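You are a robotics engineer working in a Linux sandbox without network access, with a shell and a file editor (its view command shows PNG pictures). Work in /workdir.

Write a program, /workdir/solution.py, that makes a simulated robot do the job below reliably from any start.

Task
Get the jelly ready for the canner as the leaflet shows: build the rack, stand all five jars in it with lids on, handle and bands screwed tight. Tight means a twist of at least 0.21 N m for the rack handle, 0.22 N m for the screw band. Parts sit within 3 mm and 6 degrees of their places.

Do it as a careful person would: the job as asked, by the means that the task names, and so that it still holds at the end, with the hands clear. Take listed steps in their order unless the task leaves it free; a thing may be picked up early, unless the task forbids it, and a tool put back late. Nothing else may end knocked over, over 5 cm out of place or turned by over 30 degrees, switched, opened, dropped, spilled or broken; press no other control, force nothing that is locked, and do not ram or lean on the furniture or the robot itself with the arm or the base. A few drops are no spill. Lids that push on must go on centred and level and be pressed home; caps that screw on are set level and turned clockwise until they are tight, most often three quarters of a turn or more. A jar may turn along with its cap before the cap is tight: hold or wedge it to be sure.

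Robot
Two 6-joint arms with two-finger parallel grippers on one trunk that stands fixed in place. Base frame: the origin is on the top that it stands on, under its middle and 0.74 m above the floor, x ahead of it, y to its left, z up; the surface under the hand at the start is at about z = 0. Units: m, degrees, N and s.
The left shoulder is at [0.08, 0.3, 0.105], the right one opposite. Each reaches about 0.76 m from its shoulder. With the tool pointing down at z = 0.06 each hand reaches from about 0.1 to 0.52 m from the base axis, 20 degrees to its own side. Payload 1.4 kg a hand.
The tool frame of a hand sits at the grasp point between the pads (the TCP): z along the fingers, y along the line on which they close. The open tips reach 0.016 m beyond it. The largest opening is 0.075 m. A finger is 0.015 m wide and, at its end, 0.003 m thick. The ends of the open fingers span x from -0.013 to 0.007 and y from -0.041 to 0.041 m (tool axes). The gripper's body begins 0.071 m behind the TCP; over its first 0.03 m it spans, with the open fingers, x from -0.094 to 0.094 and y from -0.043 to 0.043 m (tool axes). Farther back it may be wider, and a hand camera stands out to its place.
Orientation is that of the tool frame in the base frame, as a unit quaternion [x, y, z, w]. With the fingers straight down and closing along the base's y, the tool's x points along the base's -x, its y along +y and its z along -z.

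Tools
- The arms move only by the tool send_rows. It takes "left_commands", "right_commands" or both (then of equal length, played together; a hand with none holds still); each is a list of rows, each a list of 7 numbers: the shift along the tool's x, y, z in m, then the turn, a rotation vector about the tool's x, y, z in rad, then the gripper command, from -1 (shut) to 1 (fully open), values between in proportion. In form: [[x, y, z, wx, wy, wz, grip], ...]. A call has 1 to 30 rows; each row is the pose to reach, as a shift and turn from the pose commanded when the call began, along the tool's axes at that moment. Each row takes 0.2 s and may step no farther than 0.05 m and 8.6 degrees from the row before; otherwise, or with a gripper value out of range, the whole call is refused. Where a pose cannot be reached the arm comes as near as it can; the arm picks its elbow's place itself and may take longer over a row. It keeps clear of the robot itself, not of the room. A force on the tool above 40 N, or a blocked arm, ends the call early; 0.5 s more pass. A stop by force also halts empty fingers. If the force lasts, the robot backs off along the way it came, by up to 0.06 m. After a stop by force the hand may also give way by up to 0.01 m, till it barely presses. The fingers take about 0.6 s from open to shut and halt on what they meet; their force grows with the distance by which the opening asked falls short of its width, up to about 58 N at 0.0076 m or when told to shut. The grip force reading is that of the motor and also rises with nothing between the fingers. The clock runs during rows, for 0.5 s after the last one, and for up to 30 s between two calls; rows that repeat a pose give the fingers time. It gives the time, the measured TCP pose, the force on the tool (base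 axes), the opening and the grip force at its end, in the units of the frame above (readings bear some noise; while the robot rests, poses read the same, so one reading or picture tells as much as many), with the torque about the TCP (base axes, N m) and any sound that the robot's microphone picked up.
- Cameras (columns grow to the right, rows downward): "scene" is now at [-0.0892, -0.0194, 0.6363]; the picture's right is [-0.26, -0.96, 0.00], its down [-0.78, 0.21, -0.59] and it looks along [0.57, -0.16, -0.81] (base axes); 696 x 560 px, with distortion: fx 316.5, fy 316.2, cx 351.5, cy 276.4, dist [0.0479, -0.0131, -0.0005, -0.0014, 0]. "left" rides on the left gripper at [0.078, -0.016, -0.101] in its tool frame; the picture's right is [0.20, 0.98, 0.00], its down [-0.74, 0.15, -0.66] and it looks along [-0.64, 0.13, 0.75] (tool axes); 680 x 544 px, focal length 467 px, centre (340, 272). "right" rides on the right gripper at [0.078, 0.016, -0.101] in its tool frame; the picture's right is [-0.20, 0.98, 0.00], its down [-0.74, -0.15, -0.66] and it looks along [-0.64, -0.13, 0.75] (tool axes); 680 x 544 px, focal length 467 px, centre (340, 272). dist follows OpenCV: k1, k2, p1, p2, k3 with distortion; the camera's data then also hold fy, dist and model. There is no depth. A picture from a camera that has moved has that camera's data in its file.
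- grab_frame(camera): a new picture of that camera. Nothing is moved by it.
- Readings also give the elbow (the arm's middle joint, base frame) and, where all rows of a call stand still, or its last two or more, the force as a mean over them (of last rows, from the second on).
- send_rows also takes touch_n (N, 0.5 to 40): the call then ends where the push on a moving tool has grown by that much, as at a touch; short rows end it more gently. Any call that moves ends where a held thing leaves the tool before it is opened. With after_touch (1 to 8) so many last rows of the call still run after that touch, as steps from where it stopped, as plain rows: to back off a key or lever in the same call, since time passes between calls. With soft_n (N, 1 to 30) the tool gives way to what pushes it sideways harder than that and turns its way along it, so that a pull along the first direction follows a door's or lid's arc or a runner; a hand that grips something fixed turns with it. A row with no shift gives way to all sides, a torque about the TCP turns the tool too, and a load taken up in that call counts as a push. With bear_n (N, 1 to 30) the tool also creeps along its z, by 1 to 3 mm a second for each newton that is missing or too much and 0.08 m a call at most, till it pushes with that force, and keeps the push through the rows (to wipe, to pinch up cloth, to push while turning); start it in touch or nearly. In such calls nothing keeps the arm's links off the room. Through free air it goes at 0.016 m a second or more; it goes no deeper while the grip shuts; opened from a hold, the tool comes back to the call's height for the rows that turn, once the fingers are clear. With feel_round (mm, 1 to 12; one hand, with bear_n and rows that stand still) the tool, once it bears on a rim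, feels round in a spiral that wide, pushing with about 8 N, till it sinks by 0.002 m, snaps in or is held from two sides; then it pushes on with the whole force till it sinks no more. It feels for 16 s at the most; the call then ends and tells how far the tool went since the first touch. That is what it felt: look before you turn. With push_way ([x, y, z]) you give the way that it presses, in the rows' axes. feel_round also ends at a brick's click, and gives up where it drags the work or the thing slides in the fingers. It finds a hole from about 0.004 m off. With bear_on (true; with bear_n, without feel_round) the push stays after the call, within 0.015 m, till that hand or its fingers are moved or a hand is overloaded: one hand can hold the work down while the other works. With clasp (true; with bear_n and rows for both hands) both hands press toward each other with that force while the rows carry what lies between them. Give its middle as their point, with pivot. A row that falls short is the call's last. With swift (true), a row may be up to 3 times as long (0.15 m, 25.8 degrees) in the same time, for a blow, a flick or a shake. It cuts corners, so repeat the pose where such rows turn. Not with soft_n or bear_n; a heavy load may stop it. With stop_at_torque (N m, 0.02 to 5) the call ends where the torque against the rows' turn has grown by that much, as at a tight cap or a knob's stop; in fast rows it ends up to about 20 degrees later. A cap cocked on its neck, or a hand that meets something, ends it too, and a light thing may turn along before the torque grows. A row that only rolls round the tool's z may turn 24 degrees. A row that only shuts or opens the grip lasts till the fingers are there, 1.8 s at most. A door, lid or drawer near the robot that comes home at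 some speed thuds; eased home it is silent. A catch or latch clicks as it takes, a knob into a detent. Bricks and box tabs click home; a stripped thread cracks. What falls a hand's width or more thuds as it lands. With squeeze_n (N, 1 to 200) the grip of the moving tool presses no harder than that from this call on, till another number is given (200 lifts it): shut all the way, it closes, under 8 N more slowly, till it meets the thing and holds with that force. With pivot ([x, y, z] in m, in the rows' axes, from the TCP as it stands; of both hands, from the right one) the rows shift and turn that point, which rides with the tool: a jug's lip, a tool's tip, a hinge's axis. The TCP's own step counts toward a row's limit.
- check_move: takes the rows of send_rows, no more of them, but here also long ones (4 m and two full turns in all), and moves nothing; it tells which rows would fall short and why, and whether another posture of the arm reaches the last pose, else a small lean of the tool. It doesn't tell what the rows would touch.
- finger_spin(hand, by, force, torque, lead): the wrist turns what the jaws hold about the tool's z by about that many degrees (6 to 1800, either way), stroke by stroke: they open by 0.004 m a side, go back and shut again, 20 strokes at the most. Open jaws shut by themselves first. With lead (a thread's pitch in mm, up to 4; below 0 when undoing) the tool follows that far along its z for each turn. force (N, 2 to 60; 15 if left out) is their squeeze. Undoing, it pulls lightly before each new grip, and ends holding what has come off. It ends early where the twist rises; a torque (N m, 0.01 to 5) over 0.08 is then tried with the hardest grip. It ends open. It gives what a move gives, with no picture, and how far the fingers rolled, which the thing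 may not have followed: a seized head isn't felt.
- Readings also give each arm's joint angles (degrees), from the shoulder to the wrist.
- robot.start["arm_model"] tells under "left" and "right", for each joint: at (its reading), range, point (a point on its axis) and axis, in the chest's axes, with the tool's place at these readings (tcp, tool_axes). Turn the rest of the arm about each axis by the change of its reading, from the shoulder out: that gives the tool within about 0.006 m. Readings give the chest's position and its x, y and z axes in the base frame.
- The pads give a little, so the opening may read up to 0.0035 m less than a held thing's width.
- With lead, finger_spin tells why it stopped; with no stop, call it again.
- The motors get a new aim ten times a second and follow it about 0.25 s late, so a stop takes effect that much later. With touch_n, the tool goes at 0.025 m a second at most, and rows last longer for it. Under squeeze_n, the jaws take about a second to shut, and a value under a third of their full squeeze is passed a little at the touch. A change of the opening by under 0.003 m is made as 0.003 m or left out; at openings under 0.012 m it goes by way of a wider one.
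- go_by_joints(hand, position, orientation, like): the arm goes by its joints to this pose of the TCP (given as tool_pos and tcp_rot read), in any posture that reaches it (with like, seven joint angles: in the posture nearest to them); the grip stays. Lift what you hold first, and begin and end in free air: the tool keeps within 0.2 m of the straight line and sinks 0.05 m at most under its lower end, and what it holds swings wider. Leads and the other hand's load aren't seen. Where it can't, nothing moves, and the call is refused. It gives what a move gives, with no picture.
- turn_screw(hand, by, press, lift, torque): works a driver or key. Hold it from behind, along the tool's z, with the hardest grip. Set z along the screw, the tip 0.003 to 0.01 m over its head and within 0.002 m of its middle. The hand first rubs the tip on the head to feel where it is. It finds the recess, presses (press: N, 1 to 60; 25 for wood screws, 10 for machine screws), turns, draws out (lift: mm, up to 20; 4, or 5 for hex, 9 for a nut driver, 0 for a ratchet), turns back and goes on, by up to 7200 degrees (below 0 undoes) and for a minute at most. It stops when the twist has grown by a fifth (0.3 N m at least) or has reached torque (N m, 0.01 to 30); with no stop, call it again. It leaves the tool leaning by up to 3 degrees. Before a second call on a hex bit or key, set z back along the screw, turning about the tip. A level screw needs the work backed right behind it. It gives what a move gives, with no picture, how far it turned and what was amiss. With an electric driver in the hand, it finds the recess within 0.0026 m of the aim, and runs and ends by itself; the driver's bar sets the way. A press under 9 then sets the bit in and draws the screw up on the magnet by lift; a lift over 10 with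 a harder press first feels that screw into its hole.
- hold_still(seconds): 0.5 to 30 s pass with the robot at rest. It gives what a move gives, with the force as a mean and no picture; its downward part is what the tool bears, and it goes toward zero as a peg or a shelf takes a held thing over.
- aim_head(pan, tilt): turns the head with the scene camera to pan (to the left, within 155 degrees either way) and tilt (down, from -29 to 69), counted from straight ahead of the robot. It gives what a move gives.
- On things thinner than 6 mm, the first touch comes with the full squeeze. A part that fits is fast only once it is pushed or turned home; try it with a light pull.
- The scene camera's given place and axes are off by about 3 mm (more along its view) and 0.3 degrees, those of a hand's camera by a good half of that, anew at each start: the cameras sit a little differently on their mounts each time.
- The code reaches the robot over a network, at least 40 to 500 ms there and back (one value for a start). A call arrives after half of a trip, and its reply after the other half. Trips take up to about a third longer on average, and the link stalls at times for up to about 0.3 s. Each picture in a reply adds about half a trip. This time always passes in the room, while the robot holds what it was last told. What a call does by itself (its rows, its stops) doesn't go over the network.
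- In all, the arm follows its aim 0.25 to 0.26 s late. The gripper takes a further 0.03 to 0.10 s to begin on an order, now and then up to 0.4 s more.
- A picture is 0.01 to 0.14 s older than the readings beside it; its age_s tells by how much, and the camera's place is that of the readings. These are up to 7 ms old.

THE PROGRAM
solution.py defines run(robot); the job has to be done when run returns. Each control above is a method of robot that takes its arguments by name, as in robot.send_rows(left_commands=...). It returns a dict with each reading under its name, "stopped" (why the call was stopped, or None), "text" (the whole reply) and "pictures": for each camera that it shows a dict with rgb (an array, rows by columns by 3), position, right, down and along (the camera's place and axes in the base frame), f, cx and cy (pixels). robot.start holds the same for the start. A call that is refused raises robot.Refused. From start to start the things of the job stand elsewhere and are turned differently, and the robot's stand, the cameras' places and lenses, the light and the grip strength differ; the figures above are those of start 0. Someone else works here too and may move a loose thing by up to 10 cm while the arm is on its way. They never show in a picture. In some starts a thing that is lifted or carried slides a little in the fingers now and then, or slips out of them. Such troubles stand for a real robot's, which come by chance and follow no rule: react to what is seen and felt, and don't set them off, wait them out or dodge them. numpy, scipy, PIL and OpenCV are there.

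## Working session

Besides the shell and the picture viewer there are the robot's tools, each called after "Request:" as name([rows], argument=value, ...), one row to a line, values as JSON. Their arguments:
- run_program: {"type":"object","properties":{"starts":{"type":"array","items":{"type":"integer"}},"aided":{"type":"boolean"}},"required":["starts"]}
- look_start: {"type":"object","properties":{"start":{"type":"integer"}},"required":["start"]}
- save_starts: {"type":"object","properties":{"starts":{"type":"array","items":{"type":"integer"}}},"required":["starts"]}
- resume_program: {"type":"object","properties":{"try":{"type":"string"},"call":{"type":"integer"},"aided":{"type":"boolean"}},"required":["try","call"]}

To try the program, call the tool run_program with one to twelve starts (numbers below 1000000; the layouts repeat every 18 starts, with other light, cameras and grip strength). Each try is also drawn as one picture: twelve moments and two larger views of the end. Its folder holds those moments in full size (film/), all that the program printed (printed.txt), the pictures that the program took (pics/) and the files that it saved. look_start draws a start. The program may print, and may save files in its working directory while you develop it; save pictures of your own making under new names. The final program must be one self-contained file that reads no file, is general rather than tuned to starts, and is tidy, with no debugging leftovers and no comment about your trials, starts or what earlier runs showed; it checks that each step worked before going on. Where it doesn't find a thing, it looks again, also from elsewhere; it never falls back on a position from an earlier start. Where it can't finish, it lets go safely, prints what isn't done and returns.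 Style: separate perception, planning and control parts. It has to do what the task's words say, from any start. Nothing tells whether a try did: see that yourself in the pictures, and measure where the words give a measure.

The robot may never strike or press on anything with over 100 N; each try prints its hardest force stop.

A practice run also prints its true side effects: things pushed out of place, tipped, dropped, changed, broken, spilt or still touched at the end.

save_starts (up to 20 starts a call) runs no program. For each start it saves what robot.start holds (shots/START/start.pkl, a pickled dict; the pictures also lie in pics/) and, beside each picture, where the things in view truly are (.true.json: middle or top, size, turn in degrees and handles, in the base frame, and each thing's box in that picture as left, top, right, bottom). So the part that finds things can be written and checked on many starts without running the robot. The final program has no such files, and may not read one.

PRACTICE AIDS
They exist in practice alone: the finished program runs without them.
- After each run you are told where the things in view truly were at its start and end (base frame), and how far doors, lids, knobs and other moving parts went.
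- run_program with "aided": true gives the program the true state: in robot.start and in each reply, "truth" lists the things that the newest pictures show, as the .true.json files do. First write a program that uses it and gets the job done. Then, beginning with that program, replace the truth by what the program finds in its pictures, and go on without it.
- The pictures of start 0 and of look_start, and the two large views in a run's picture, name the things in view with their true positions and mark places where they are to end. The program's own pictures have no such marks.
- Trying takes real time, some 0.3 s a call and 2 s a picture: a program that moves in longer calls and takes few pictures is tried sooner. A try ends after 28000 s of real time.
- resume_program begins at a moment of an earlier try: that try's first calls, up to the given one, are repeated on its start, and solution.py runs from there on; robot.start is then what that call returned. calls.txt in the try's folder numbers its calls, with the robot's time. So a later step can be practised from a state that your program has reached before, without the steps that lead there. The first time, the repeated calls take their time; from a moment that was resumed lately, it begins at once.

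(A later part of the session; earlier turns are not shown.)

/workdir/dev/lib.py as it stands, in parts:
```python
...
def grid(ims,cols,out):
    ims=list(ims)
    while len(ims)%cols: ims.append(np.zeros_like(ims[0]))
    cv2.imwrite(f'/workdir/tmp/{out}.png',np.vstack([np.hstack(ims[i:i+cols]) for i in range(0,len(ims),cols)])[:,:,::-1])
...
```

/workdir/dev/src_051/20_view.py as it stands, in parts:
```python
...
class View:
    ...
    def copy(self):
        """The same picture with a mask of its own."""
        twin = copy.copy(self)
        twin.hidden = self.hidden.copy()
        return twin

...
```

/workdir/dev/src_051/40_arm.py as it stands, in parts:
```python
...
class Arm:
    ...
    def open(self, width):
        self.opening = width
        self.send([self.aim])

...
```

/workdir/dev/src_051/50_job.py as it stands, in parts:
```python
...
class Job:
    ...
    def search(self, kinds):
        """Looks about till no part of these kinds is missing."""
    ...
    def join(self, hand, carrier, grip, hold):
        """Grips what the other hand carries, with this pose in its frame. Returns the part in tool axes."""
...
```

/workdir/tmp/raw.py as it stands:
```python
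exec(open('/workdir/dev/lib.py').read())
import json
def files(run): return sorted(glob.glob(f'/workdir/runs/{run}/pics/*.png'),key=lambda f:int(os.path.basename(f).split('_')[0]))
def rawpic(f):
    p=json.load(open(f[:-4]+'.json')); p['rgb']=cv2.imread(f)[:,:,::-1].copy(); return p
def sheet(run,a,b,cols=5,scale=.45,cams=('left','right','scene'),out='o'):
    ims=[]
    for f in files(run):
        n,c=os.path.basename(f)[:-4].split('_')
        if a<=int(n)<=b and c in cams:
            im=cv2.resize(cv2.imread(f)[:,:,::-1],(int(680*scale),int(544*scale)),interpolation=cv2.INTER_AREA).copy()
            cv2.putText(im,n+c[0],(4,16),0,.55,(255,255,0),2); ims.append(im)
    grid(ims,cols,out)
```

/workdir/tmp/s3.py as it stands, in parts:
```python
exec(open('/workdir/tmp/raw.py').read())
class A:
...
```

View /workdir/tmp/o.png

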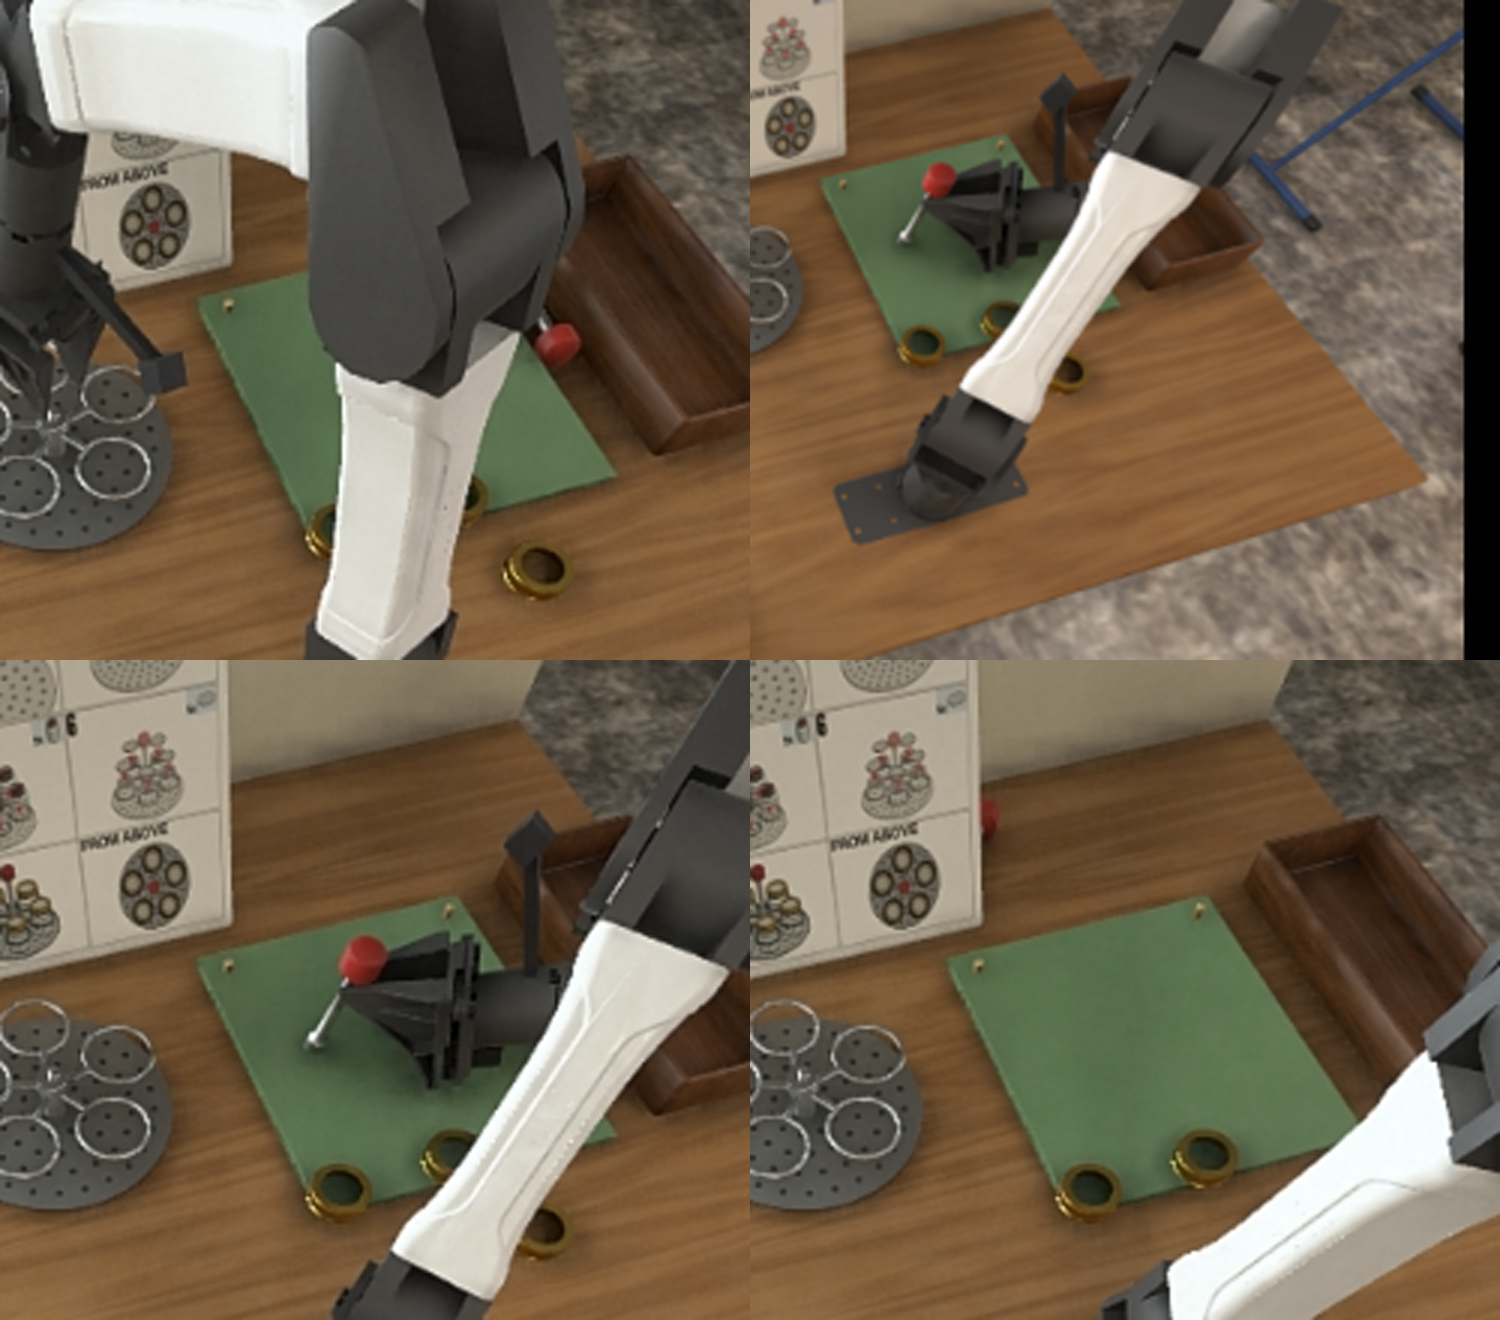

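```bash
cd /workdir; for r in runs/04[0-9]_* runs/050_*; do [ -f $r/notes.txt ] && awk -v r=$(basename $r) '/HOP handle/{hop=$0} /set down/ && /T\[han/{print r, hop; print "    ",$0; n=3; next} n>0 && /(locate|SETBACK)/{print "    ",$0; n=0}' $r/notes.txt; done | sed -e 's/  */ /g' | cut -c1-170 | head -120
```

```text
040_start0 180 #83 p25 HOP handle right grip1 lean-60 from (484,-597,15.9 t91) to None (400,-366,8.0 t0) cost 10.6 q[-46 39 -15 -41 -27 -57]
 219 #95 p28 set down (401,-365,8.8 t1) T[han -0,+2 z8 y-114 t1]
 233 #103 p30 locate handle fit=0.81 (400,-365,8.2 t1) moved=(0.5 1.8 0.2|-0.1 -0.7 0.0) T[han +0,+1 z8 y-114 t0]
040_start10 149 #88 p27 HOP handle right grip1 lean-60 from (453,-641,11.7 t87) to None (220,-141,0.0 t0) cost 10.7 q[-42 26 11 -70 -1 -41]
 186 #103 p30 set down (219,-137,-1.3 t3) T[han -0,+2 z-1 y-112 t3]
 198 #110 p32 locate handle fit=0.74 (220,-136,-3.2 t0) moved=(-0.1 5.1 -3.2|-0.0 0.4 0.0) T[han -3,-1 z0 y-112 t0]
040_start11 138 #78 p26 HOP handle right grip2 lean90 from (358,-617,9.6 t86) to None (355,-412,24.0 t90) cost 16.9 q[-42 52 -38 -17 -2 -33]
 169 #90 p29 set down (354,-411,19.5 t91) T[han -2,+2 z-5 y177 t85]
 183 #96 p31 locate handle fit=0.69 (352,-409,17.7 t86) moved=(-2.7 3.1 -6.3|-4.3 0.0 -0.8) T[han -0,-1 z-5 y177 t85]
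040_start11 173 #94 p30 HOP handle right grip0 lean75 from (355,-412,24.0 t90) to None (430,-303,0.0 t0) cost 9.0 q[-45 39 -12 -17 -10 44]
 203 #106 p33 set down (431,-304,-1.9 t0) T[han -3,+1 z-2 y-103 t8]
 214 #113 p35 locate handle fit=0.34 (434,-295,0.5 t1) moved=(3.6 8.4 0.5|-1.0 0.4 -0.0) T[han +40,+13 z-13 y-90 t85]
040_start11 222 #116 p36 HOP handle right grip1 lean90 from (414,-295,8.6 t85) to None (355,-412,24.0 t90) cost 14.4 q[ 3 38 -14 -29 -1 -9]
 252 #127 p39 set down (355,-410,22.4 t91) T[han -2,+2 z-1 y173 t87]
 267 #134 p41 locate handle fit=0.68 (354,-408,17.9 t86) moved=(-1.4 4.0 -6.1|-4.2 0.0 -0.1) T[han -1,-1 z-5 y168 t85]
040_start11 256 #131 p40 HOP handle right grip0 lean75 from (355,-412,24.0 t90) to None (430,-303,0.0 t0) cost 9.2 q[-45 39 -12 -17 -10 44]
 289 #144 p43 set down (432,-303,-1.8 t0) T[han +1,+2 z0 y-157 t1]
 301 #152 p45 locate handle fit=0.71 (431,-301,-0.1 t1) moved=(1.2 1.9 -0.1|0.1 -1.2 -0.0) T[han -0,+1 z0 y-157 t0]
040_start12 277 #117 p34 HOP handle right grip0 lean-30 from (455,-441,10.1 t81) to None (250,-104,0.0 t0) cost 9.0 q[ -3 -8 58 -95 28 25]
 320 #131 p37 set down (249,-103,0.6 t1) T[han +7,+14 z0 y-74 t19]
 332 #138 p39 locate handle fit=0.21 (265,-91,1.3 t1) moved=(14.5 12.1 1.3|1.0 0.3 -0.0) T[han +179,+44 z-9 y50 t86]
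040_start12 344 #142 p40 HOP handle right grip2 lean90 from (391,-8,9.9 t86) to None (224,-269,24.0 t90) cost 15.1 q[ 34 44 -23 -22 3 73]
 390 #156 p43 set down (222,-268,21.0 t92) T[han -2,+2 z-4 y89 t85]
 408 #162 p45 locate handle fit=0.71 (220,-268,17.3 t86) moved=(-4.4 0.5 -6.7|0.0 -4.0 1.5) T[han +3,+1 z-5 y89 t85]
040_start12 394 #160 p44 HOP handle right grip0 lean75 from (224,-269,24.0 t90) to None (235,151,0.0 t0) cost 9.0 q[ 5 26 10 -21 -1 5]
 437 #172 p47 set down (233,151,-1.9 t0) T[han -0,+1 z0 y137 t2]
 466 #182 p49 locate handle fit=0.70 (236,156,-0.0 t1) moved=(0.8 4.5 -0.0|0.4 -0.4 0.0) T[han +1,-2 z0 y137 t0]
040_start13 178 #90 p28 HOP handle right grip1 lean-60 from (460,-533,15.8 t91) to None (355,-315,8.0 t0) cost 9.7 q[-42 29 2 -46 -27 -60]
 214 #102 p31 set down (356,-315,5.7 t1) T[han +2,-1 z8 y-81 t3]
 226 #110 p33 locate handle fit=0.81 (359,-314,7.2 t1) moved=(4.5 0.2 -0.8|-0.4 -0.7 0.0) T[han -1,+1 z8 y-81 t0]
040_start4 172 #94 p29 HOP handle right grip1 lean-60 from (461,-547,17.4 t86) to None (355,-314,8.0 t0) cost 9.5 q[-39 25 6 -51 -18 -40]
 204 #106 p32 set down (354,-311,3.7 t2) T[han +3,-0 z8 y-89 t2]
 214 #113 p34 locate handle fit=0.70 (356,-314,6.0 t1) moved=(0.6 -0.3 -2.0|-0.3 -0.4 -0.0) T[han +2,+2 z8 y-89 t0]
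040_start5 197 #99 p31 HOP handle right grip1 lean-60 from (384,-236,15.5 t89) to None (280,-18,8.0 t0) cost 10.1 q[ 4 -11 49 -66 -12 -22]
 240 #112 p34 set down (280,-18,6.8 t1) T[han +1,+2 z8 y-58 t0]
 262 #121 p36 locate handle fit=0.76 (282,-16,7.4 t1) moved=(2.4 2.4 -0.6|-0.4 -0.7 0.0) T[han -2,-0 z8 y-58 t0]
040_start7 175 #87 p27 HOP handle right grip0 lean30 from (496,-594,7.3 t1) to None (430,-370,8.0 t0) cost 7.7 q[-35 41 -35 -36 -3 -4]
 204 #99 p30 set down (428,-368,8.0 t1) T[han -3,+3 z7 y-70 t2]
 211 #105 p32 locate handle fit=0.76 (427,-368,8.4 t1) moved=(-3.0 1.9 0.4|-0.2 -0.6 0.0) T[han -2,+1 z8 y-70 t0]
040_start8 153 #83 p25 HOP handle right grip0 lean20 from (501,-136,8.0 t1) to None (355,78,8.0 t0) cost 7.3 q[ 20 37 -31 -26 -1 0]
 190 #95 p28 set down (357,79,8.6 t0) T[han -6,+3 z8 y-57 t1]
 214 #105 p30 locate handle fit=0.77 (356,80,6.9 t1) moved=(1.2 1.5 -1.1|-0.6 -0.3 -0.0) T[han -6,+1 z8 y-57 t0]
041_start100 168 #89 p30 HOP handle right grip1 lean-60 from (439,-637,10.0 t86) to None (415,-366,8.0 t0) cost 12.1 q[-49 33 -5 -48 -17 -38]
 202 #101 p33 set down (415,-364,4.6 t1) T[han +3,+1 z8 y-152 t2]
 214 #108 p35 locate handle fit=0.72 (417,-366,5.8 t0) moved=(1.6 0.6 -2.2|0.0 0.2 -0.0) T[han +1,+2 z8 y-152 t0]
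041_start102 182 #97 p27 HOP handle right grip1 lean-60 from (475,-455,9.5 t82) to None (295,-170,8.0 t0) cost 9.3 q[-16 19 15 -54 9 22]
 216 #110 p30 set down (295,-168,7.9 t2) T[han -1,+1 z9 y-88 t1]
 227 #117 p32 locate handle fit=0.65 (295,-170,7.5 t1) moved=(0.3 -0.2 -0.5|0.2 -0.8 0.0) T[han -2,+2 z8 y-88 t0]
041_start103 200 #92 p28 HOP handle right grip1 lean-60 from (461,-535,16.2 t91) to None (355,-316,8.0 t0) cost 9.7 q[-43 29 2 -45 -28 -61]
 238 #105 p31 set down (361,-322,15.3 t1) T[han +9,+0 z17 y118 t10]
 250 #112 p33 locate handle fit=0.21 (362,-301,8.2 t1) moved=(6.7 15.9 0.2|-0.9 -0.3 0.0) T[han -17,+3 z-2 y-15 t91]
041_start103 258 #115 p34 HOP handle right grip1 lean90 from (332,-356,16.9 t91) to None (330,-461,24.0 t90) cost 14.8 q[ 8 11 26 -36 1 -66]
 292 #127 p37 set down (327,-462,23.1 t90) T[han -4,+0 z3 y-45 t88]
 307 #134 p39 locate handle fit=0.81 (326,-465,16.7 t86) moved=(-4.0 -4.4 -7.3|3.0 -2.7 -0.8) T[han +1,+2 z-5 y-45 t85]
041_start103 296 #131 p38 HOP handle right grip0 lean75 from (330,-461,24.0 t90) to None (310,-1,0.0 t0) cost 9.2 q[ -4 35 -5 -20 11 -48]
 331 #144 p41 set down (308,-0,-1.7 t0) T[han -2,+2 z0 y-21 t2]
 351 #151 p43 locate handle fit=0.82 (309,1,-1.5 t0) moved=(-1.4 2.5 -1.5|0.4 0.2 0.0) T[han -3,-2 z0 y-21 t0]
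041_start106 191 #104 p31 HOP handle right grip1 lean-60 from (415,-235,17.1 t91) to None (250,-11,8.0 t0) cost 10.2 q[ 4 -5 46 -69 -12 -20]
 234 #118 p34 set down (248,-11,5.2 t1) T[han -3,-1 z8 y-94 t1]
 255 #127 p36 locate handle fit=0.77 (250,-11,7.8 t1) moved=(0.2 -0.4 -0.2|-0.7 -0.4 0.0) T[han -4,-2 z8 y-94 t0]
041_start107 160 #87 p26 HOP handle right grip2 lean105 from (592,-515,8.8 t85) to None (224,-361,24.0 t90) cost 14.8 q[-17 59 -46 -41 -1 -49]
 193 #100 p29 set down (221,-361,20.6 t93) T[han -3,+0 z-1 y-91 t86]
 208 #106 p31 locate handle fit=0.66 (219,-361,17.5 t86) moved=(-4.7 0.2 -6.5|0.0 -4.4 0.5) T[han +2,-1 z-1 y-91 t86]
041_start107 197 #104 p30 HOP handle right grip0 lean75 from (224,-361,24.0 t90) to None (430,-316,8.0 t0) cost 8.9 q[-10 27 9 -21 3 -10]
 228 #116 p33 set down (430,-317,5.7 t0) T[han -1,-2 z7 y-100 t4]
 239 #123 p35 locate handle fit=0.70 (426,-317,7.7 t0) moved=(-4.2 -0.6 -0.3|0.2 0.0 0.0) T[han -1,-1 z8 y-100 t0]
041_start107 232 #120 p34 HOP handle right grip0 lean10 from (430,-316,8.0 t0) to 0 (350,-132,46.0 t0) cost 0.1 q[ -2 22 -9 -23 0 -2]
 427 #233 p57 set down (265,-331,4.2 t2) T[han -0,+0 z8 y-110 t1]
 445 #241 p59 locate handle fit=0.74 (266,-329,6.3 t0) moved=(0.5 2.1 -1.7|0.2 -0.4 0.0) T[han -1,-2 z8 y-110 t0]
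041_start107 438 #239 p58 HOP handle right grip0 lean15 from (265,-331,8.0 t0) to 0 (347,-135,46.0 t0) cost 0.2 q[ -9 -19 33 -29 0 1]
 510 #282 p68 set down (232,-33,-4.2 t1) T[han -3,-3 z0 y-40 t0]
 537 #295 p72 locate divider fit=0.73 (347,-136,33.0 t0) moved=(0.2 -0.3 1.0|0.1 -0.1 0.1) T[div -6,+2 z32 y72 t0]
041_start108 393 #169 p56 HOP handle right grip1 lean-60 from (471,-586,15.3 t84) to None (400,-357,8.0 t0) cost 9.6 q[-42 35 -10 -42 -18 -46]
 432 #181 p59 set down (400,-357,7.4 t1) T[han +3,-2 z8 y-102 t2]
 444 #188 p61 locate handle fit=0.72 (400,-356,9.7 t0) moved=(0.0 0.8 1.7|0.1 -0.3 -0.0) T[han +2,-1 z8 y-102 t0]
041_start109 226 #110 p35 HOP handle right grip2 lean90 from (374,-241,15.8 t90) to None (255,-93,24.0 t90) cost 14.6 q[ 9 32 -4 -24 9 29]
 271 #124 p38 set down (253,-95,19.9 t92) T[han -1,-1 z-6 y-49 t86]
 301 #133 p40 locate handle fit=0.73 (253,-96,17.3 t86) moved=(-2.7 -3.3 -6.7|2.8 -2.8 0.6) T[han +2,+2 z-6 y-49 t86]
041_start109 275 #128 p39 HOP handle left grip0 lean75 from (255,-93,24.0 t90) to None (295,-8,8.0 t0) cost 9.5 q[-39 37 -7 -27 15 -83]
 323 #143 p42 set down (294,-9,7.6 t0) T[han -1,+2 z7 y175 t5]
 336 #150 p44 locate handle fit=0.65 (290,-2,7.7 t0) moved=(-4.9 5.5 -0.3|-0.4 -0.1 -0.0) T[han +1,+0 z8 y175 t0]
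044_start112 288 #137 p49 HOP handle right grip1 lean-60 from (466,-548,17.1 t85) to None (355,-311,8.0 t0) cost 9.4 q[-38 26 4 -50 -15 -36]
 329 #151 p53 set down (356,-311,5.5 t1) T[han -0,-2 z8 y127 t1]
 341 #158 p55 locate handle fit=0.76 (356,-315,6.3 t0) moved=(1.5 -3.4 -1.7|-0.1 -0.4 -0.0) T[han -2,+0 z8 y127 t0]
044_start113 196 #102 p32 HOP handle right grip1 lean-60 from (387,-234,16.4 t90) to None (280,-19,8.0 t0) cost 10.1 q[ 3 -10 49 -67 -13 -23]
 239 #115 p35 set down (280,-17,7.4 t1) T[han -0,+2 z8 y-59 t0]
 261 #124 p37 locate handle fit=0.77 (283,-17,8.2 t1) moved=(2.6 1.2 0.2|-0.5 -0.7 0.0) T[han -3,-0 z8 y-59 t0]
044_start114 340 #169 p59 HOP handle right grip1 lean105 from (425,-565,8.4 t85) to None (370,-334,24.0 t90) cost 15.7 q[-34 45 -26 -36 -11 -32]
 373 #181 p62 set down (370,-334,23.9 t90) T[han -1,+1 z3 y0 t90]
 389 #187 p64 locate handle fit=0.79 (377,-329,16.3 t86) moved=(6.5 4.9 -7.7|-3.6 -0.1 2.4) T[han +1,-2 z-5 y5 t85]
044_start114 376 #185 p63 HOP handle right grip0 lean75 from (370,-334,24.0 t90) to None (310,-0,0.0 t0) cost 9.3 q[-35 30 3 -24 -12 54]
 410 #197 p66 set down (309,-1,-2.5 t1) T[han -3,+1 z0 y168 t2]
 421 #204 p68 locate handle fit=0.75 (311,1,-1.8 t1) moved=(0.6 1.4 -1.8|0.4 -0.5 0.0) T[han -4,-1 z0 y168 t0]
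044_start115 288 #127 p45 HOP handle right grip0 lean30 from (488,-595,7.4 t1) to None (415,-365,8.0 t0) cost 7.7 q[-35 40 -33 -36 -2 -4]
 321 #139 p48 set down (412,-365,7.4 t1) T[han +1,+1 z8 y-70 t2]
 330 #145 p50 locate handle fit=0.73 (411,-365,7.2 t0) moved=(-4.2 0.0 -0.8|-0.2 0.1 -0.0) T[han +3,+2 z8 y-70 t0]
044_start116 182 #96 p31 HOP handle right grip0 lean20 from (491,-135,8.4 t1) to None (235,154,0.0 t0) cost 7.3 q[ 20 35 -28 -26 -1 1]
 220 #108 p34 set down (236,152,-3.0 t0) T[han -4,-2 z0 y-38 t0]
 245 #118 p36 locate handle fit=0.80 (235,154,-0.6 t1) moved=(-0.3 -0.9 -0.6|-0.3 -0.4 0.0) T[han -3,-2 z0 y-38 t0]
044_start117 314 #147 p51 HOP handle right grip0 lean75 from (278,-575,9.9 t82) to None (445,-366,8.0 t0) cost 9.2 q[-29 35 -7 -25 7 -55]
 350 #159 p54 set down (442,-366,4.4 t1) T[han -0,-2 z8 y150 t2]
 364 #167 p56 locate handle fit=0.79 (442,-368,7.1 t0) moved=(-3.4 -2.3 -0.9|-0.1 -0.4 0.0) T[han +3,-0 z8 y150 t0]
044_start118 165 #96 p29 HOP handle right grip1 lean-60 from (443,-637,11.2 t86) to None (385,-367,8.0 t0) cost 12.0 q[-48 33 -5 -49 -17 -38]
 203 #110 p33 set down (386,-367,4.6 t1) T[han +4,-2 z8 y-152 t2]
 213 #117 p35 locate handle fit=0.67 (386,-369,6.8 t0) moved=(0.6 -1.7 -1.2|-0.0 0.4 -0.0) T[han +4,+2 z8 y-152 t0]
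044_start119 184 #95 p29 HOP handle right grip2 lean90 from (360,-614,9.6 t86) to None (355,-411,24.0 t90) cost 15.1 q[-42 52 -37 -18 -2 -33]
 219 #107 p32 set down (353,-409,19.7 t91) T[han -2,+2 z-5 y177 t86]
 234 #113 p34 locate handle fit=0.69 (350,-407,16.4 t86) moved=(-5.1 4.1 -7.6|-3.8 0.0 -0.7) T[han +2,-3 z-5 y177 t85]
044_start119 223 #111 p33 HOP handle right grip0 lean75 from (355,-411,24.0 t90) to None (235,13,8.0 t0) cost 9.0 q[-45 39 -12 -17 -11 44]
 258 #123 p36 set down (233,14,5.1 t0) T[han -1,+1 z8 y-52 t1]
 271 #130 p38 locate handle fit=0.85 (233,14,5.4 t0) moved=(-1.5 0.3 -2.6|0.1 -0.1 0.0) T[han -0,-0 z8 y-52 t0]
044_start120 228 #113 p31 HOP handle right grip0 lean-60 from (467,-451,9.4 t82) to None (325,-224,8.0 t0) cost 9.5 q[-13 10 27 -57 10 26]
 268 #125 p34 set down (328,-226,8.4 t2) T[han +2,+1 z8 y121 t2]
 282 #133 p36 locate handle fit=0.71 (326,-222,6.6 t1) moved=(1.1 2.2 -1.4|0.1 -1.0 0.0) T[han -0,-0 z8 y121 t0]
044_start121 202 #89 p28 HOP handle right grip1 lean-60 from (462,-538,16.6 t91) to None (355,-319,8.0 t0) cost 9.7 q[-43 30 1 -45 -28 -62]
 244 #102 p31 set down (356,-318,5.5 t1) T[han +1,-2 z8 y136 t2]
 257 #110 p33 locate handle fit=0.74 (358,-321,5.2 t0) moved=(3.4 -2.1 -2.8|-0.2 -0.1 0.0) T[han -2,+0 z8 y136 t0]
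044_start121 479 #211 p69 HOP handle right grip0 lean75 from (357,-109,8.8 t86) to None (430,-319,8.0 t0) cost 10.2 q[ 58 34 -3 -26 9 -62]
 520 #224 p72 set down (427,-318,5.3 t1) T[han -3,-0 z7 y-9 t4]
 535 #233 p74 locate handle fit=0.34 (437,-341,9.5 t2) moved=(7.1 -22.3 1.5|-1.0 1.9 0.1) T[han +45,-15 z-6 y72 t91]
```

```bash
cd /workdir; cat dev/src/40_arm.py
```

```text
# ---------------------------------------------------------------------------
# Control: one arm
# ---------------------------------------------------------------------------

FRICTION = np.radians([0.3, 0.75, 0.5, 0.45, 0.52, 0.48])    # how far a moving joint trails its aim
FLEX = np.radians([0, 0.03, 0.02, 0.45, 0.4, 0])              # bend beyond the motor, per N m
BACKLASH = np.radians([0.18, 0.06, 0.04, 0.03, 0.1, 0.04])
STAND_TILT = np.array([0, -0.016, 0])
STIFFNESS = np.array([80, 80, 80, 40, 10, 10.0])             # N m a radian
MOST_LAG = 0.22    # a joint that ends farther from its aim has been held back


def eased(rows):
    """Shares of a way, one for each row, that slow down toward its end."""
    return np.sin(np.linspace(0, 0.45 * np.pi, int(1.4 * rows) + 3)[1:]) / np.sin(0.45 * np.pi)


class ArmModel:
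    """What lies between an arm's readings and where its hand and camera truly are."""

    # The unknowns: offsets of the joints, the camera's seat, the links' flex, and the shift and tilt of the whole arm.
    SPREAD = np.r_[np.repeat([0.01, 0.04, 0.0004, 0.003], 3), 0.6, 1.5, 0.3, 0.6, np.full(3, 0.003), 0.005, 0.005]

    def __init__(self, side, mount, home, values=None):
        """At the joint readings `home`, those of the start, the tool is about where it is read to be."""
        self.side, self.home = side, home
        self.values = np.zeros(len(self.SPREAD)) if values is None else values
        self.offset = self.values[:6]
        self.mount = mount @ nudge(self.values[6:12])
        self.flex = FLEX * (1 + np.r_[0, self.values[12:16], 0])
        tilt = pose(rot(np.r_[self.values[19:21], 0] + STAND_TILT))
        astray = forward(side, self.true_joints(home, 0), tilt) - forward(side, home)
        self.stand = shifted(tilt, self.values[16:19] - astray[:3, 3])

    def links(self, q):
        return link_frames(self.side, q, self.stand)

    def tool(self, q):
        return forward(self.side, q, self.stand)

    def true_joints(self, read, ways, torques=None):
        torques = gravity_torques(read) if torques is None else torques
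        return read + self.offset + self.flex * torques - BACKLASH * ways

    def read_joints(self, true, ways=0):
        read = true - self.offset
        return read - self.flex * gravity_torques(read) + BACKLASH * ways

    def joints(self, tool, margin=0.02):
        """Joints for a true tool pose if the arm can get there, else None."""
        q = solve_joints(self.side, inverse(self.stand) @ tool)
        if q is None:
            return None
        read = q - self.offset
        return q if np.all((read > JOINT_LOW + margin) & (read < JOINT_HIGH - margin)) else None


class Setback(Exception):
    """A step has not gone as planned."""


class Link:
    """The line to the robot. It passes each reply on to both arms."""

    def __init__(self, robot):
        self.robot, self.arms = robot, []

    def call(self, name, **arguments):
        """Uses one of the robot's controls and returns the reply."""
        try:
            reply = getattr(self.robot, name)(**arguments)
        except self.robot.Refused as refusal:
            raise Setback(f'refused: {refusal}') from refusal
        for arm in self.arms:
            arm.take_reading(reply)
        return reply

    def picture(self, camera):
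        return self.robot.grab_frame(camera=camera)['pictures'][camera]


class Arm:
    """Moves one arm in true coordinates, leading each soft joint by what it trails."""

    def __init__(self, link, side):
        self.link, self.side = link, side
        self.opening, self.load = FULL_OPENING, 0.0
        self.wood = None    # how the table's colour looks to its camera
        self.ways, self.bias, self.friction = np.zeros(6), np.zeros(6), FRICTION.copy()
        self.take_reading(link.robot.start)
        self.aim = self.read.copy()
        self.model = ArmModel(side, camera_mount(side), self.read)
        link.arms.append(self)

    def take_reading(self, reply):
        side = self.side
        angles = np.array(reply[side + '_joint angles'], float)[[0, 1, 3, 4, 5, 6]] - (0, 0, 90, 90, 90, 0)
        q = np.radians(angles) * ((-1, 1, 1, 1, -1, -1) if side == 'left' else 1)
        told = pose(Rotation.from_quat(reply[side + '_tcp_rot']).as_matrix(), reply[side + '_tool_pos'])
        weights = np.array([10, 10, 10, 1, 1, 1.0])
        system = np.vstack([jacobian(side, q) * weights[:, None], np.eye(6)])
        self.read = q + np.linalg.lstsq(system, np.r_[gap(forward(side, q), told) * weights, np.zeros(6)],
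                                        rcond=None)[0]
        self.width = reply[side + '_gripper_width']
        self.force = np.array(reply[side + '_wrist_force'])
        self.torque = np.array(reply[side + '_torque'])

    @property
    def q(self):
        return self.model.true_joints(self.read, self.ways)

    @property
    def tool(self):
        return self.model.tool(self.q)

    def send(self, aims, **options):
        """Plays a list of joint aims."""
        tools, grip = [forward(self.side, self.aim)], float(np.clip(2 * self.opening / FULL_OPENING - 1, -1, 1))
        for aim in aims:
            start, end = tools[-1], forward(self.side, np.clip(aim, JOINT_LOW, JOINT_HIGH))
            step = gap(start, end)
            parts = int(max(np.linalg.norm(step[:3]) / 0.049, np.linalg.norm(step[3:]) / 0.147)) + 1
            tools += [blend(start, end, (k + 1) / parts) for k in range(parts)]
        for k in range(0, len(tools) - 1, 30):
            steps = [inverse(tools[k]) @ tool for tool in tools[k + 1:k + 31]]
            rows = [[*step[:3, 3].tolist(), *rotvec(step[:3, :3]).tolist(), grip] for step in steps]
            reply = self.link.call('send_rows', **{self.side + '_commands': rows}, **options)
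            if stopped := reply.get('stopped'):
                note('stopped', stopped, force=self.force, torque=self.torque, at=self.tool)  #dev
                for arm in self.link.arms:
                    arm.reset_aim()
                raise Setback(f'the {self.side} arm was stopped: {stopped}')
        self.aim = np.clip(aims[-1], JOINT_LOW, JOINT_HIGH)
        astray = np.abs(self.aim - self.read).max()
        if astray > 0.1: note('LAG', by=np.degrees(self.aim - self.read))  #dev
        if astray > MOST_LAG or 'hand out of reach' in reply['text']:
            self.reset_aim()
        if astray > MOST_LAG:
            raise Setback(f'the {self.side} arm has fallen short of its aim')

    def reset_aim(self):
        """Commands the present pose, or one near it, since a stopped call leaves the commanded one unknown."""
        present = np.clip(self.read + self.bias, JOINT_LOW, JOINT_HIGH)
        for share in (0, 0.03, 0.08, 0):
            self.aim = present + share * (self.model.home - present)
            tool = forward(self.side, self.aim)
            with suppress(Setback):
                self.link.call('go_by_joints', hand=self.side, position=tool[:3, 3].tolist(),
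                               orientation=Rotation.from_matrix(tool[:3, :3]).as_quat().tolist())
                return

    def follow(self, path, push=None):
        """Runs through true joint positions, one a row, pressing with the force `push`."""
        last, ways, aims = self.q, self.ways.copy(), []
        moved = np.zeros(6)
        for q in path:
            moving = np.abs(q - last) > 0.002
            moved = np.where(moving & (np.sign(q - last) != ways), 0, moved) + np.abs(q - last) * moving
            ways = np.where(moving, np.sign(q - last), ways)
            last = np.where(moving, q, last)
            aims.append(self.model.read_joints(q, ways) + self.sag(q, push) + self.friction * ways * (moved > 0))
        self.send(aims)
        self.ways = ways
        if push is None:
            surplus = (self.aim - self.read - self.sag(last) - self.friction * ways) * (moved > 0.03)
            self.bias += 0.25 * np.clip(surplus, -0.006, 0.006)
            self.friction += 0.1 * np.clip(surplus, -0.006, 0.006) * ways

    def sag(self, q, push=None):
        """How far the aim has to lie beyond q to bear the load and to press."""
        force = self.load * UP + (0 if push is None else push)
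        return self.bias + jacobian(self.side, q)[:3].T @ force / STIFFNESS

    def pass_through(self, tools, push=None):
        """Runs through true tool poses, one a row."""
        path = [self.model.joints(tool, -0.03) for tool in tools]
        if any(q is None for q in path):
            raise Setback(f"a pose is out of the {self.side} arm's reach")
        self.follow(path, push)

    def move(self, tool, step=0.02):
        """Goes straight to a true tool pose, easing into it."""
        start = self.tool
        way = gap(start, tool)
        rows = max(np.linalg.norm(way[:3]) / step, np.linalg.norm(way[3:]) / 0.14)
        self.pass_through([blend(start, tool, part) for part in eased(rows)])

    def drive(self, start, end, rows):
        """Runs straight from one joint position to another in about so many rows, easing into it."""
        self.follow(start + np.outer(eased(rows), end - start))

    def turn(self, frame, angle, start=None, push=None):
        """Turns the tool about the axis of a frame, from where it is or from the pose given."""
        start = self.tool if start is None else start
        angles = np.linspace(0, angle, int(abs(angle) / 0.13) + 2)[1:]
        self.pass_through([turned(start, frame, part) for part in angles], push)

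    def press(self, force):
        """Presses down with this force where it is; with none, it takes the strain off what it touches."""
        self.follow([self.q] * 2, push=-force * UP)

    def open(self, width):
        self.opening = width
        self.send([self.aim])

    def shut(self, squeeze):
        self.opening = 0.0
        self.send([self.aim], squeeze_n=squeeze)

    def landing(self, q, point, height):
        """These joints with the shoulder alone turned till a point of the tool is at that height."""
        q = q.copy()
        for _ in range(3):
            at = apply(self.model.tool(q), point)
            q[1] += (at[2] - height) / max(shoulder_lever(self.side, q, at), 0.08)
        return q

    def trim(self, point, goal, slack):
        """Makes small moves of the wrist till the shoulder alone would lower a point of the tool onto the goal.

        Friction lets a joint stop anywhere near its aim, but always in the same place if it comes from one side."""
        lead = np.zeros(6)
        for attempt in range(9):
            q = self.landing(self.q, point, goal[2])
            landed, tolerance = apply(self.model.tool(q), point), slack + 0.00005 * attempt
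            miss = (goal - landed)[:2]
            if np.linalg.norm(miss) < tolerance:
                break
            axes, points = joint_lines(self.model.links(q))
            levers = np.cross(axes, landed - points)[:, :2]
            for joints in ([5], [3, 5], [4, 5], [3, 4]):
                change = np.linalg.lstsq(levers[joints].T, miss, rcond=None)[0]
                if np.linalg.norm(levers[joints].T @ change - miss) < 0.7 * tolerance and np.abs(change).max() < 0.035:
                    break
            wanted, end = self.read[joints] + change, self.read + self.sag(self.q)
            end[joints] += change + 0.8 * self.friction[joints] + lead[joints]
            back = end.copy()
            back[joints] -= np.radians(2.2)
            self.send([back, back, (back + end) / 2, end])
            self.ways[joints] = 1
            lead[joints] += (wanted - self.read[joints]) / (attempt + 1.5)
        note('trim', n=attempt, miss=miss * 1e3)  #dev

    def lower(self, point, height, **options):
        """Slowly lowers a point of the tool toward a height, by the shoulder alone. Returns how low it has got.

        The joints are so soft that a centimetre too far presses with a few newtons only."""
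        q = self.q
        end = self.read + self.sag(q) + self.landing(q, point, height) - q + self.friction * (0, 1, 0, 0, 0, 0)
        rows = int(abs(apply(self.tool, point)[2] - height) / 0.002) + 2
        self.send(np.linspace(self.aim, end, rows)[1:], **options)
        self.ways[1] = 1
        return apply(self.tool, point)[2]

    def twist_about(self, frame):
        """The torque on the hand about a frame's axis."""
        return (self.torque + np.cross(self.tool[:3, 3] - frame[:3, 3], self.force)) @ frame[:3, 2]

    def look(self):
        view = View(self.link.picture(self.side), self.tool @ self.model.mount)
        hide_hand(view, self.tool, self.width)
        if self.wood is not None:
            view.wood = self.wood
        return view
```

```bash
cd /workdir; cat > tmp/hs.py <<'EOF'
import glob,re,os
ok=0; from collections import Counter; C=Counter()
for r in sorted(glob.glob('/workdir/runs/04[0-9]_*')+glob.glob('/workdir/runs/050_*')):
    if not os.path.exists(r+'/notes.txt'): continue
    L=[re.sub(' +',' ',l.strip()) for l in open(r+'/notes.txt')]; hop=''
    for i,l in enumerate(L):
        if 'HOP handle' in l: hop=l
        m=re.search(r'set down \((.*?) t(\d+)\) T\[han',l)
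        if m and int(m[2])<30:
            nx=next((x for x in L[i+1:] if 'locate handle' in x),'')
            t=re.search(r'T\[han.* t(\d+)\]',nx); fell=not t or int(t[1])>20
            key=' '.join(hop.split()[6:8]); C[key,fell]+=1
            if fell: print(os.path.basename(r),key,'|',l[-60:],'|',nx[-34:])
print(sorted(C.items()))
EOF
python3 tmp/hs.py
```

```text
040_start11 grip0 lean75 | 06 p33 set down (431,-304,-1.9 t0) T[han -3,+1 z-2 y-103 t8] | -0.0) T[han +40,+13 z-13 y-90 t85]
040_start12 grip0 lean-30 | 131 p37 set down (249,-103,0.6 t1) T[han +7,+14 z0 y-74 t19] |  -0.0) T[han +179,+44 z-9 y50 t86]
041_start103 grip1 lean-60 | 05 p31 set down (361,-322,15.3 t1) T[han +9,+0 z17 y118 t10] | .3 0.0) T[han -17,+3 z-2 y-15 t91]
044_start121 grip0 lean75 | 0 #224 p72 set down (427,-318,5.3 t1) T[han -3,-0 z7 y-9 t4] | .9 0.1) T[han +45,-15 z-6 y72 t91]
047_start136 grip1 lean-60 | 99 p32 set down (229,-136,7.1 t1) T[han +12,+2 z7 y-135 t10] | 0.0) T[han -12,-25 z-14 y-155 t86]
047_start136 grip0 lean15 |  #213 p66 set down (427,-362,5.2 t1) T[han +1,+0 z8 y142 t1] |  -0.1) T[han +62,+46 z-4 y-22 t90]
047_start136 grip0 lean75 | #293 p92 set down (427,-362,4.6 t1) T[han +1,+0 z7 y-126 t3] |  -0.1) T[han +17,+48 z-8 y141 t86]
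047_start136 grip1 lean-60 |  #335 p107 set down (355,-361,6.0 t1) T[han +3,-2 z7 y67 t2] |  -0.1) T[han -36,+44 z-14 y12 t86]
047_start136 grip1 lean-60 | #374 p121 set down (355,-363,5.9 t0) T[han +4,-3 z8 y-72 t2] | 0 0.0) T[han -7,+47 z-8 y-141 t86]
047_start136 grip1 lean-60 | 414 p135 set down (356,-362,6.0 t1) T[han +4,-3 z8 y-123 t2] |  0.0) T[han +5,+50 z-12 y-160 t83]
047_start136 grip1 lean-60 |  p149 set down (359,-366,12.5 t1) T[han +9,-2 z14 y-132 t10] |  -0.0) T[han +4,+51 z-14 y-55 t86]
047_start136 grip0 lean75 | #510 p167 set down (428,-364,4.6 t1) T[han +1,-3 z7 y179 t4] | -0.1) T[han +47,+43 z-13 y-10 t85]
047_start136 grip0 lean75 | 600 p197 set down (427,-361,4.5 t1) T[han -0,+2 z7 y-125 t3] |  -0.0) T[han +14,+50 z-13 y-9 t85]
[(('grip0 lean-30', True), 1), (('grip0 lean-60', False), 1), (('grip0 lean10', False), 5), (('grip0 lean15', False), 12), (('grip0 lean15', True), 1), (('grip0 lean20', False), 11), (('grip0 lean30', False), 7), (('grip0 lean60', False), 3), (('grip0 lean75', False), 26), (('grip0 lean75', True), 5), (('grip1 lean-60', False), 33), (('grip1 lean-60', True), 6)]
```

```bash
cd /workdir; cat > tmp/ends.py <<'EOF'
exec(open('/workdir/tmp/raw.py').read())
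ims=[]
for run in sorted(glob.glob('/workdir/runs/%s_*'%sys.argv[1])):
    f=sorted(glob.glob(run+'/film/*.png'))[-1]; im=cv2.imread(f)[:,:,::-1]
    im=cv2.resize(im[10:270,130:530],None,fx=1.25,fy=1.25,interpolation=cv2.INTER_CUBIC).copy(); cv2.putText(im,run[-3:],(4,20),0,.7,(255,255,0),2); ims.append(im)
grid(ims,3,'o')
EOF
python3 tmp/ends.py 051
```

```text
(no output)
```

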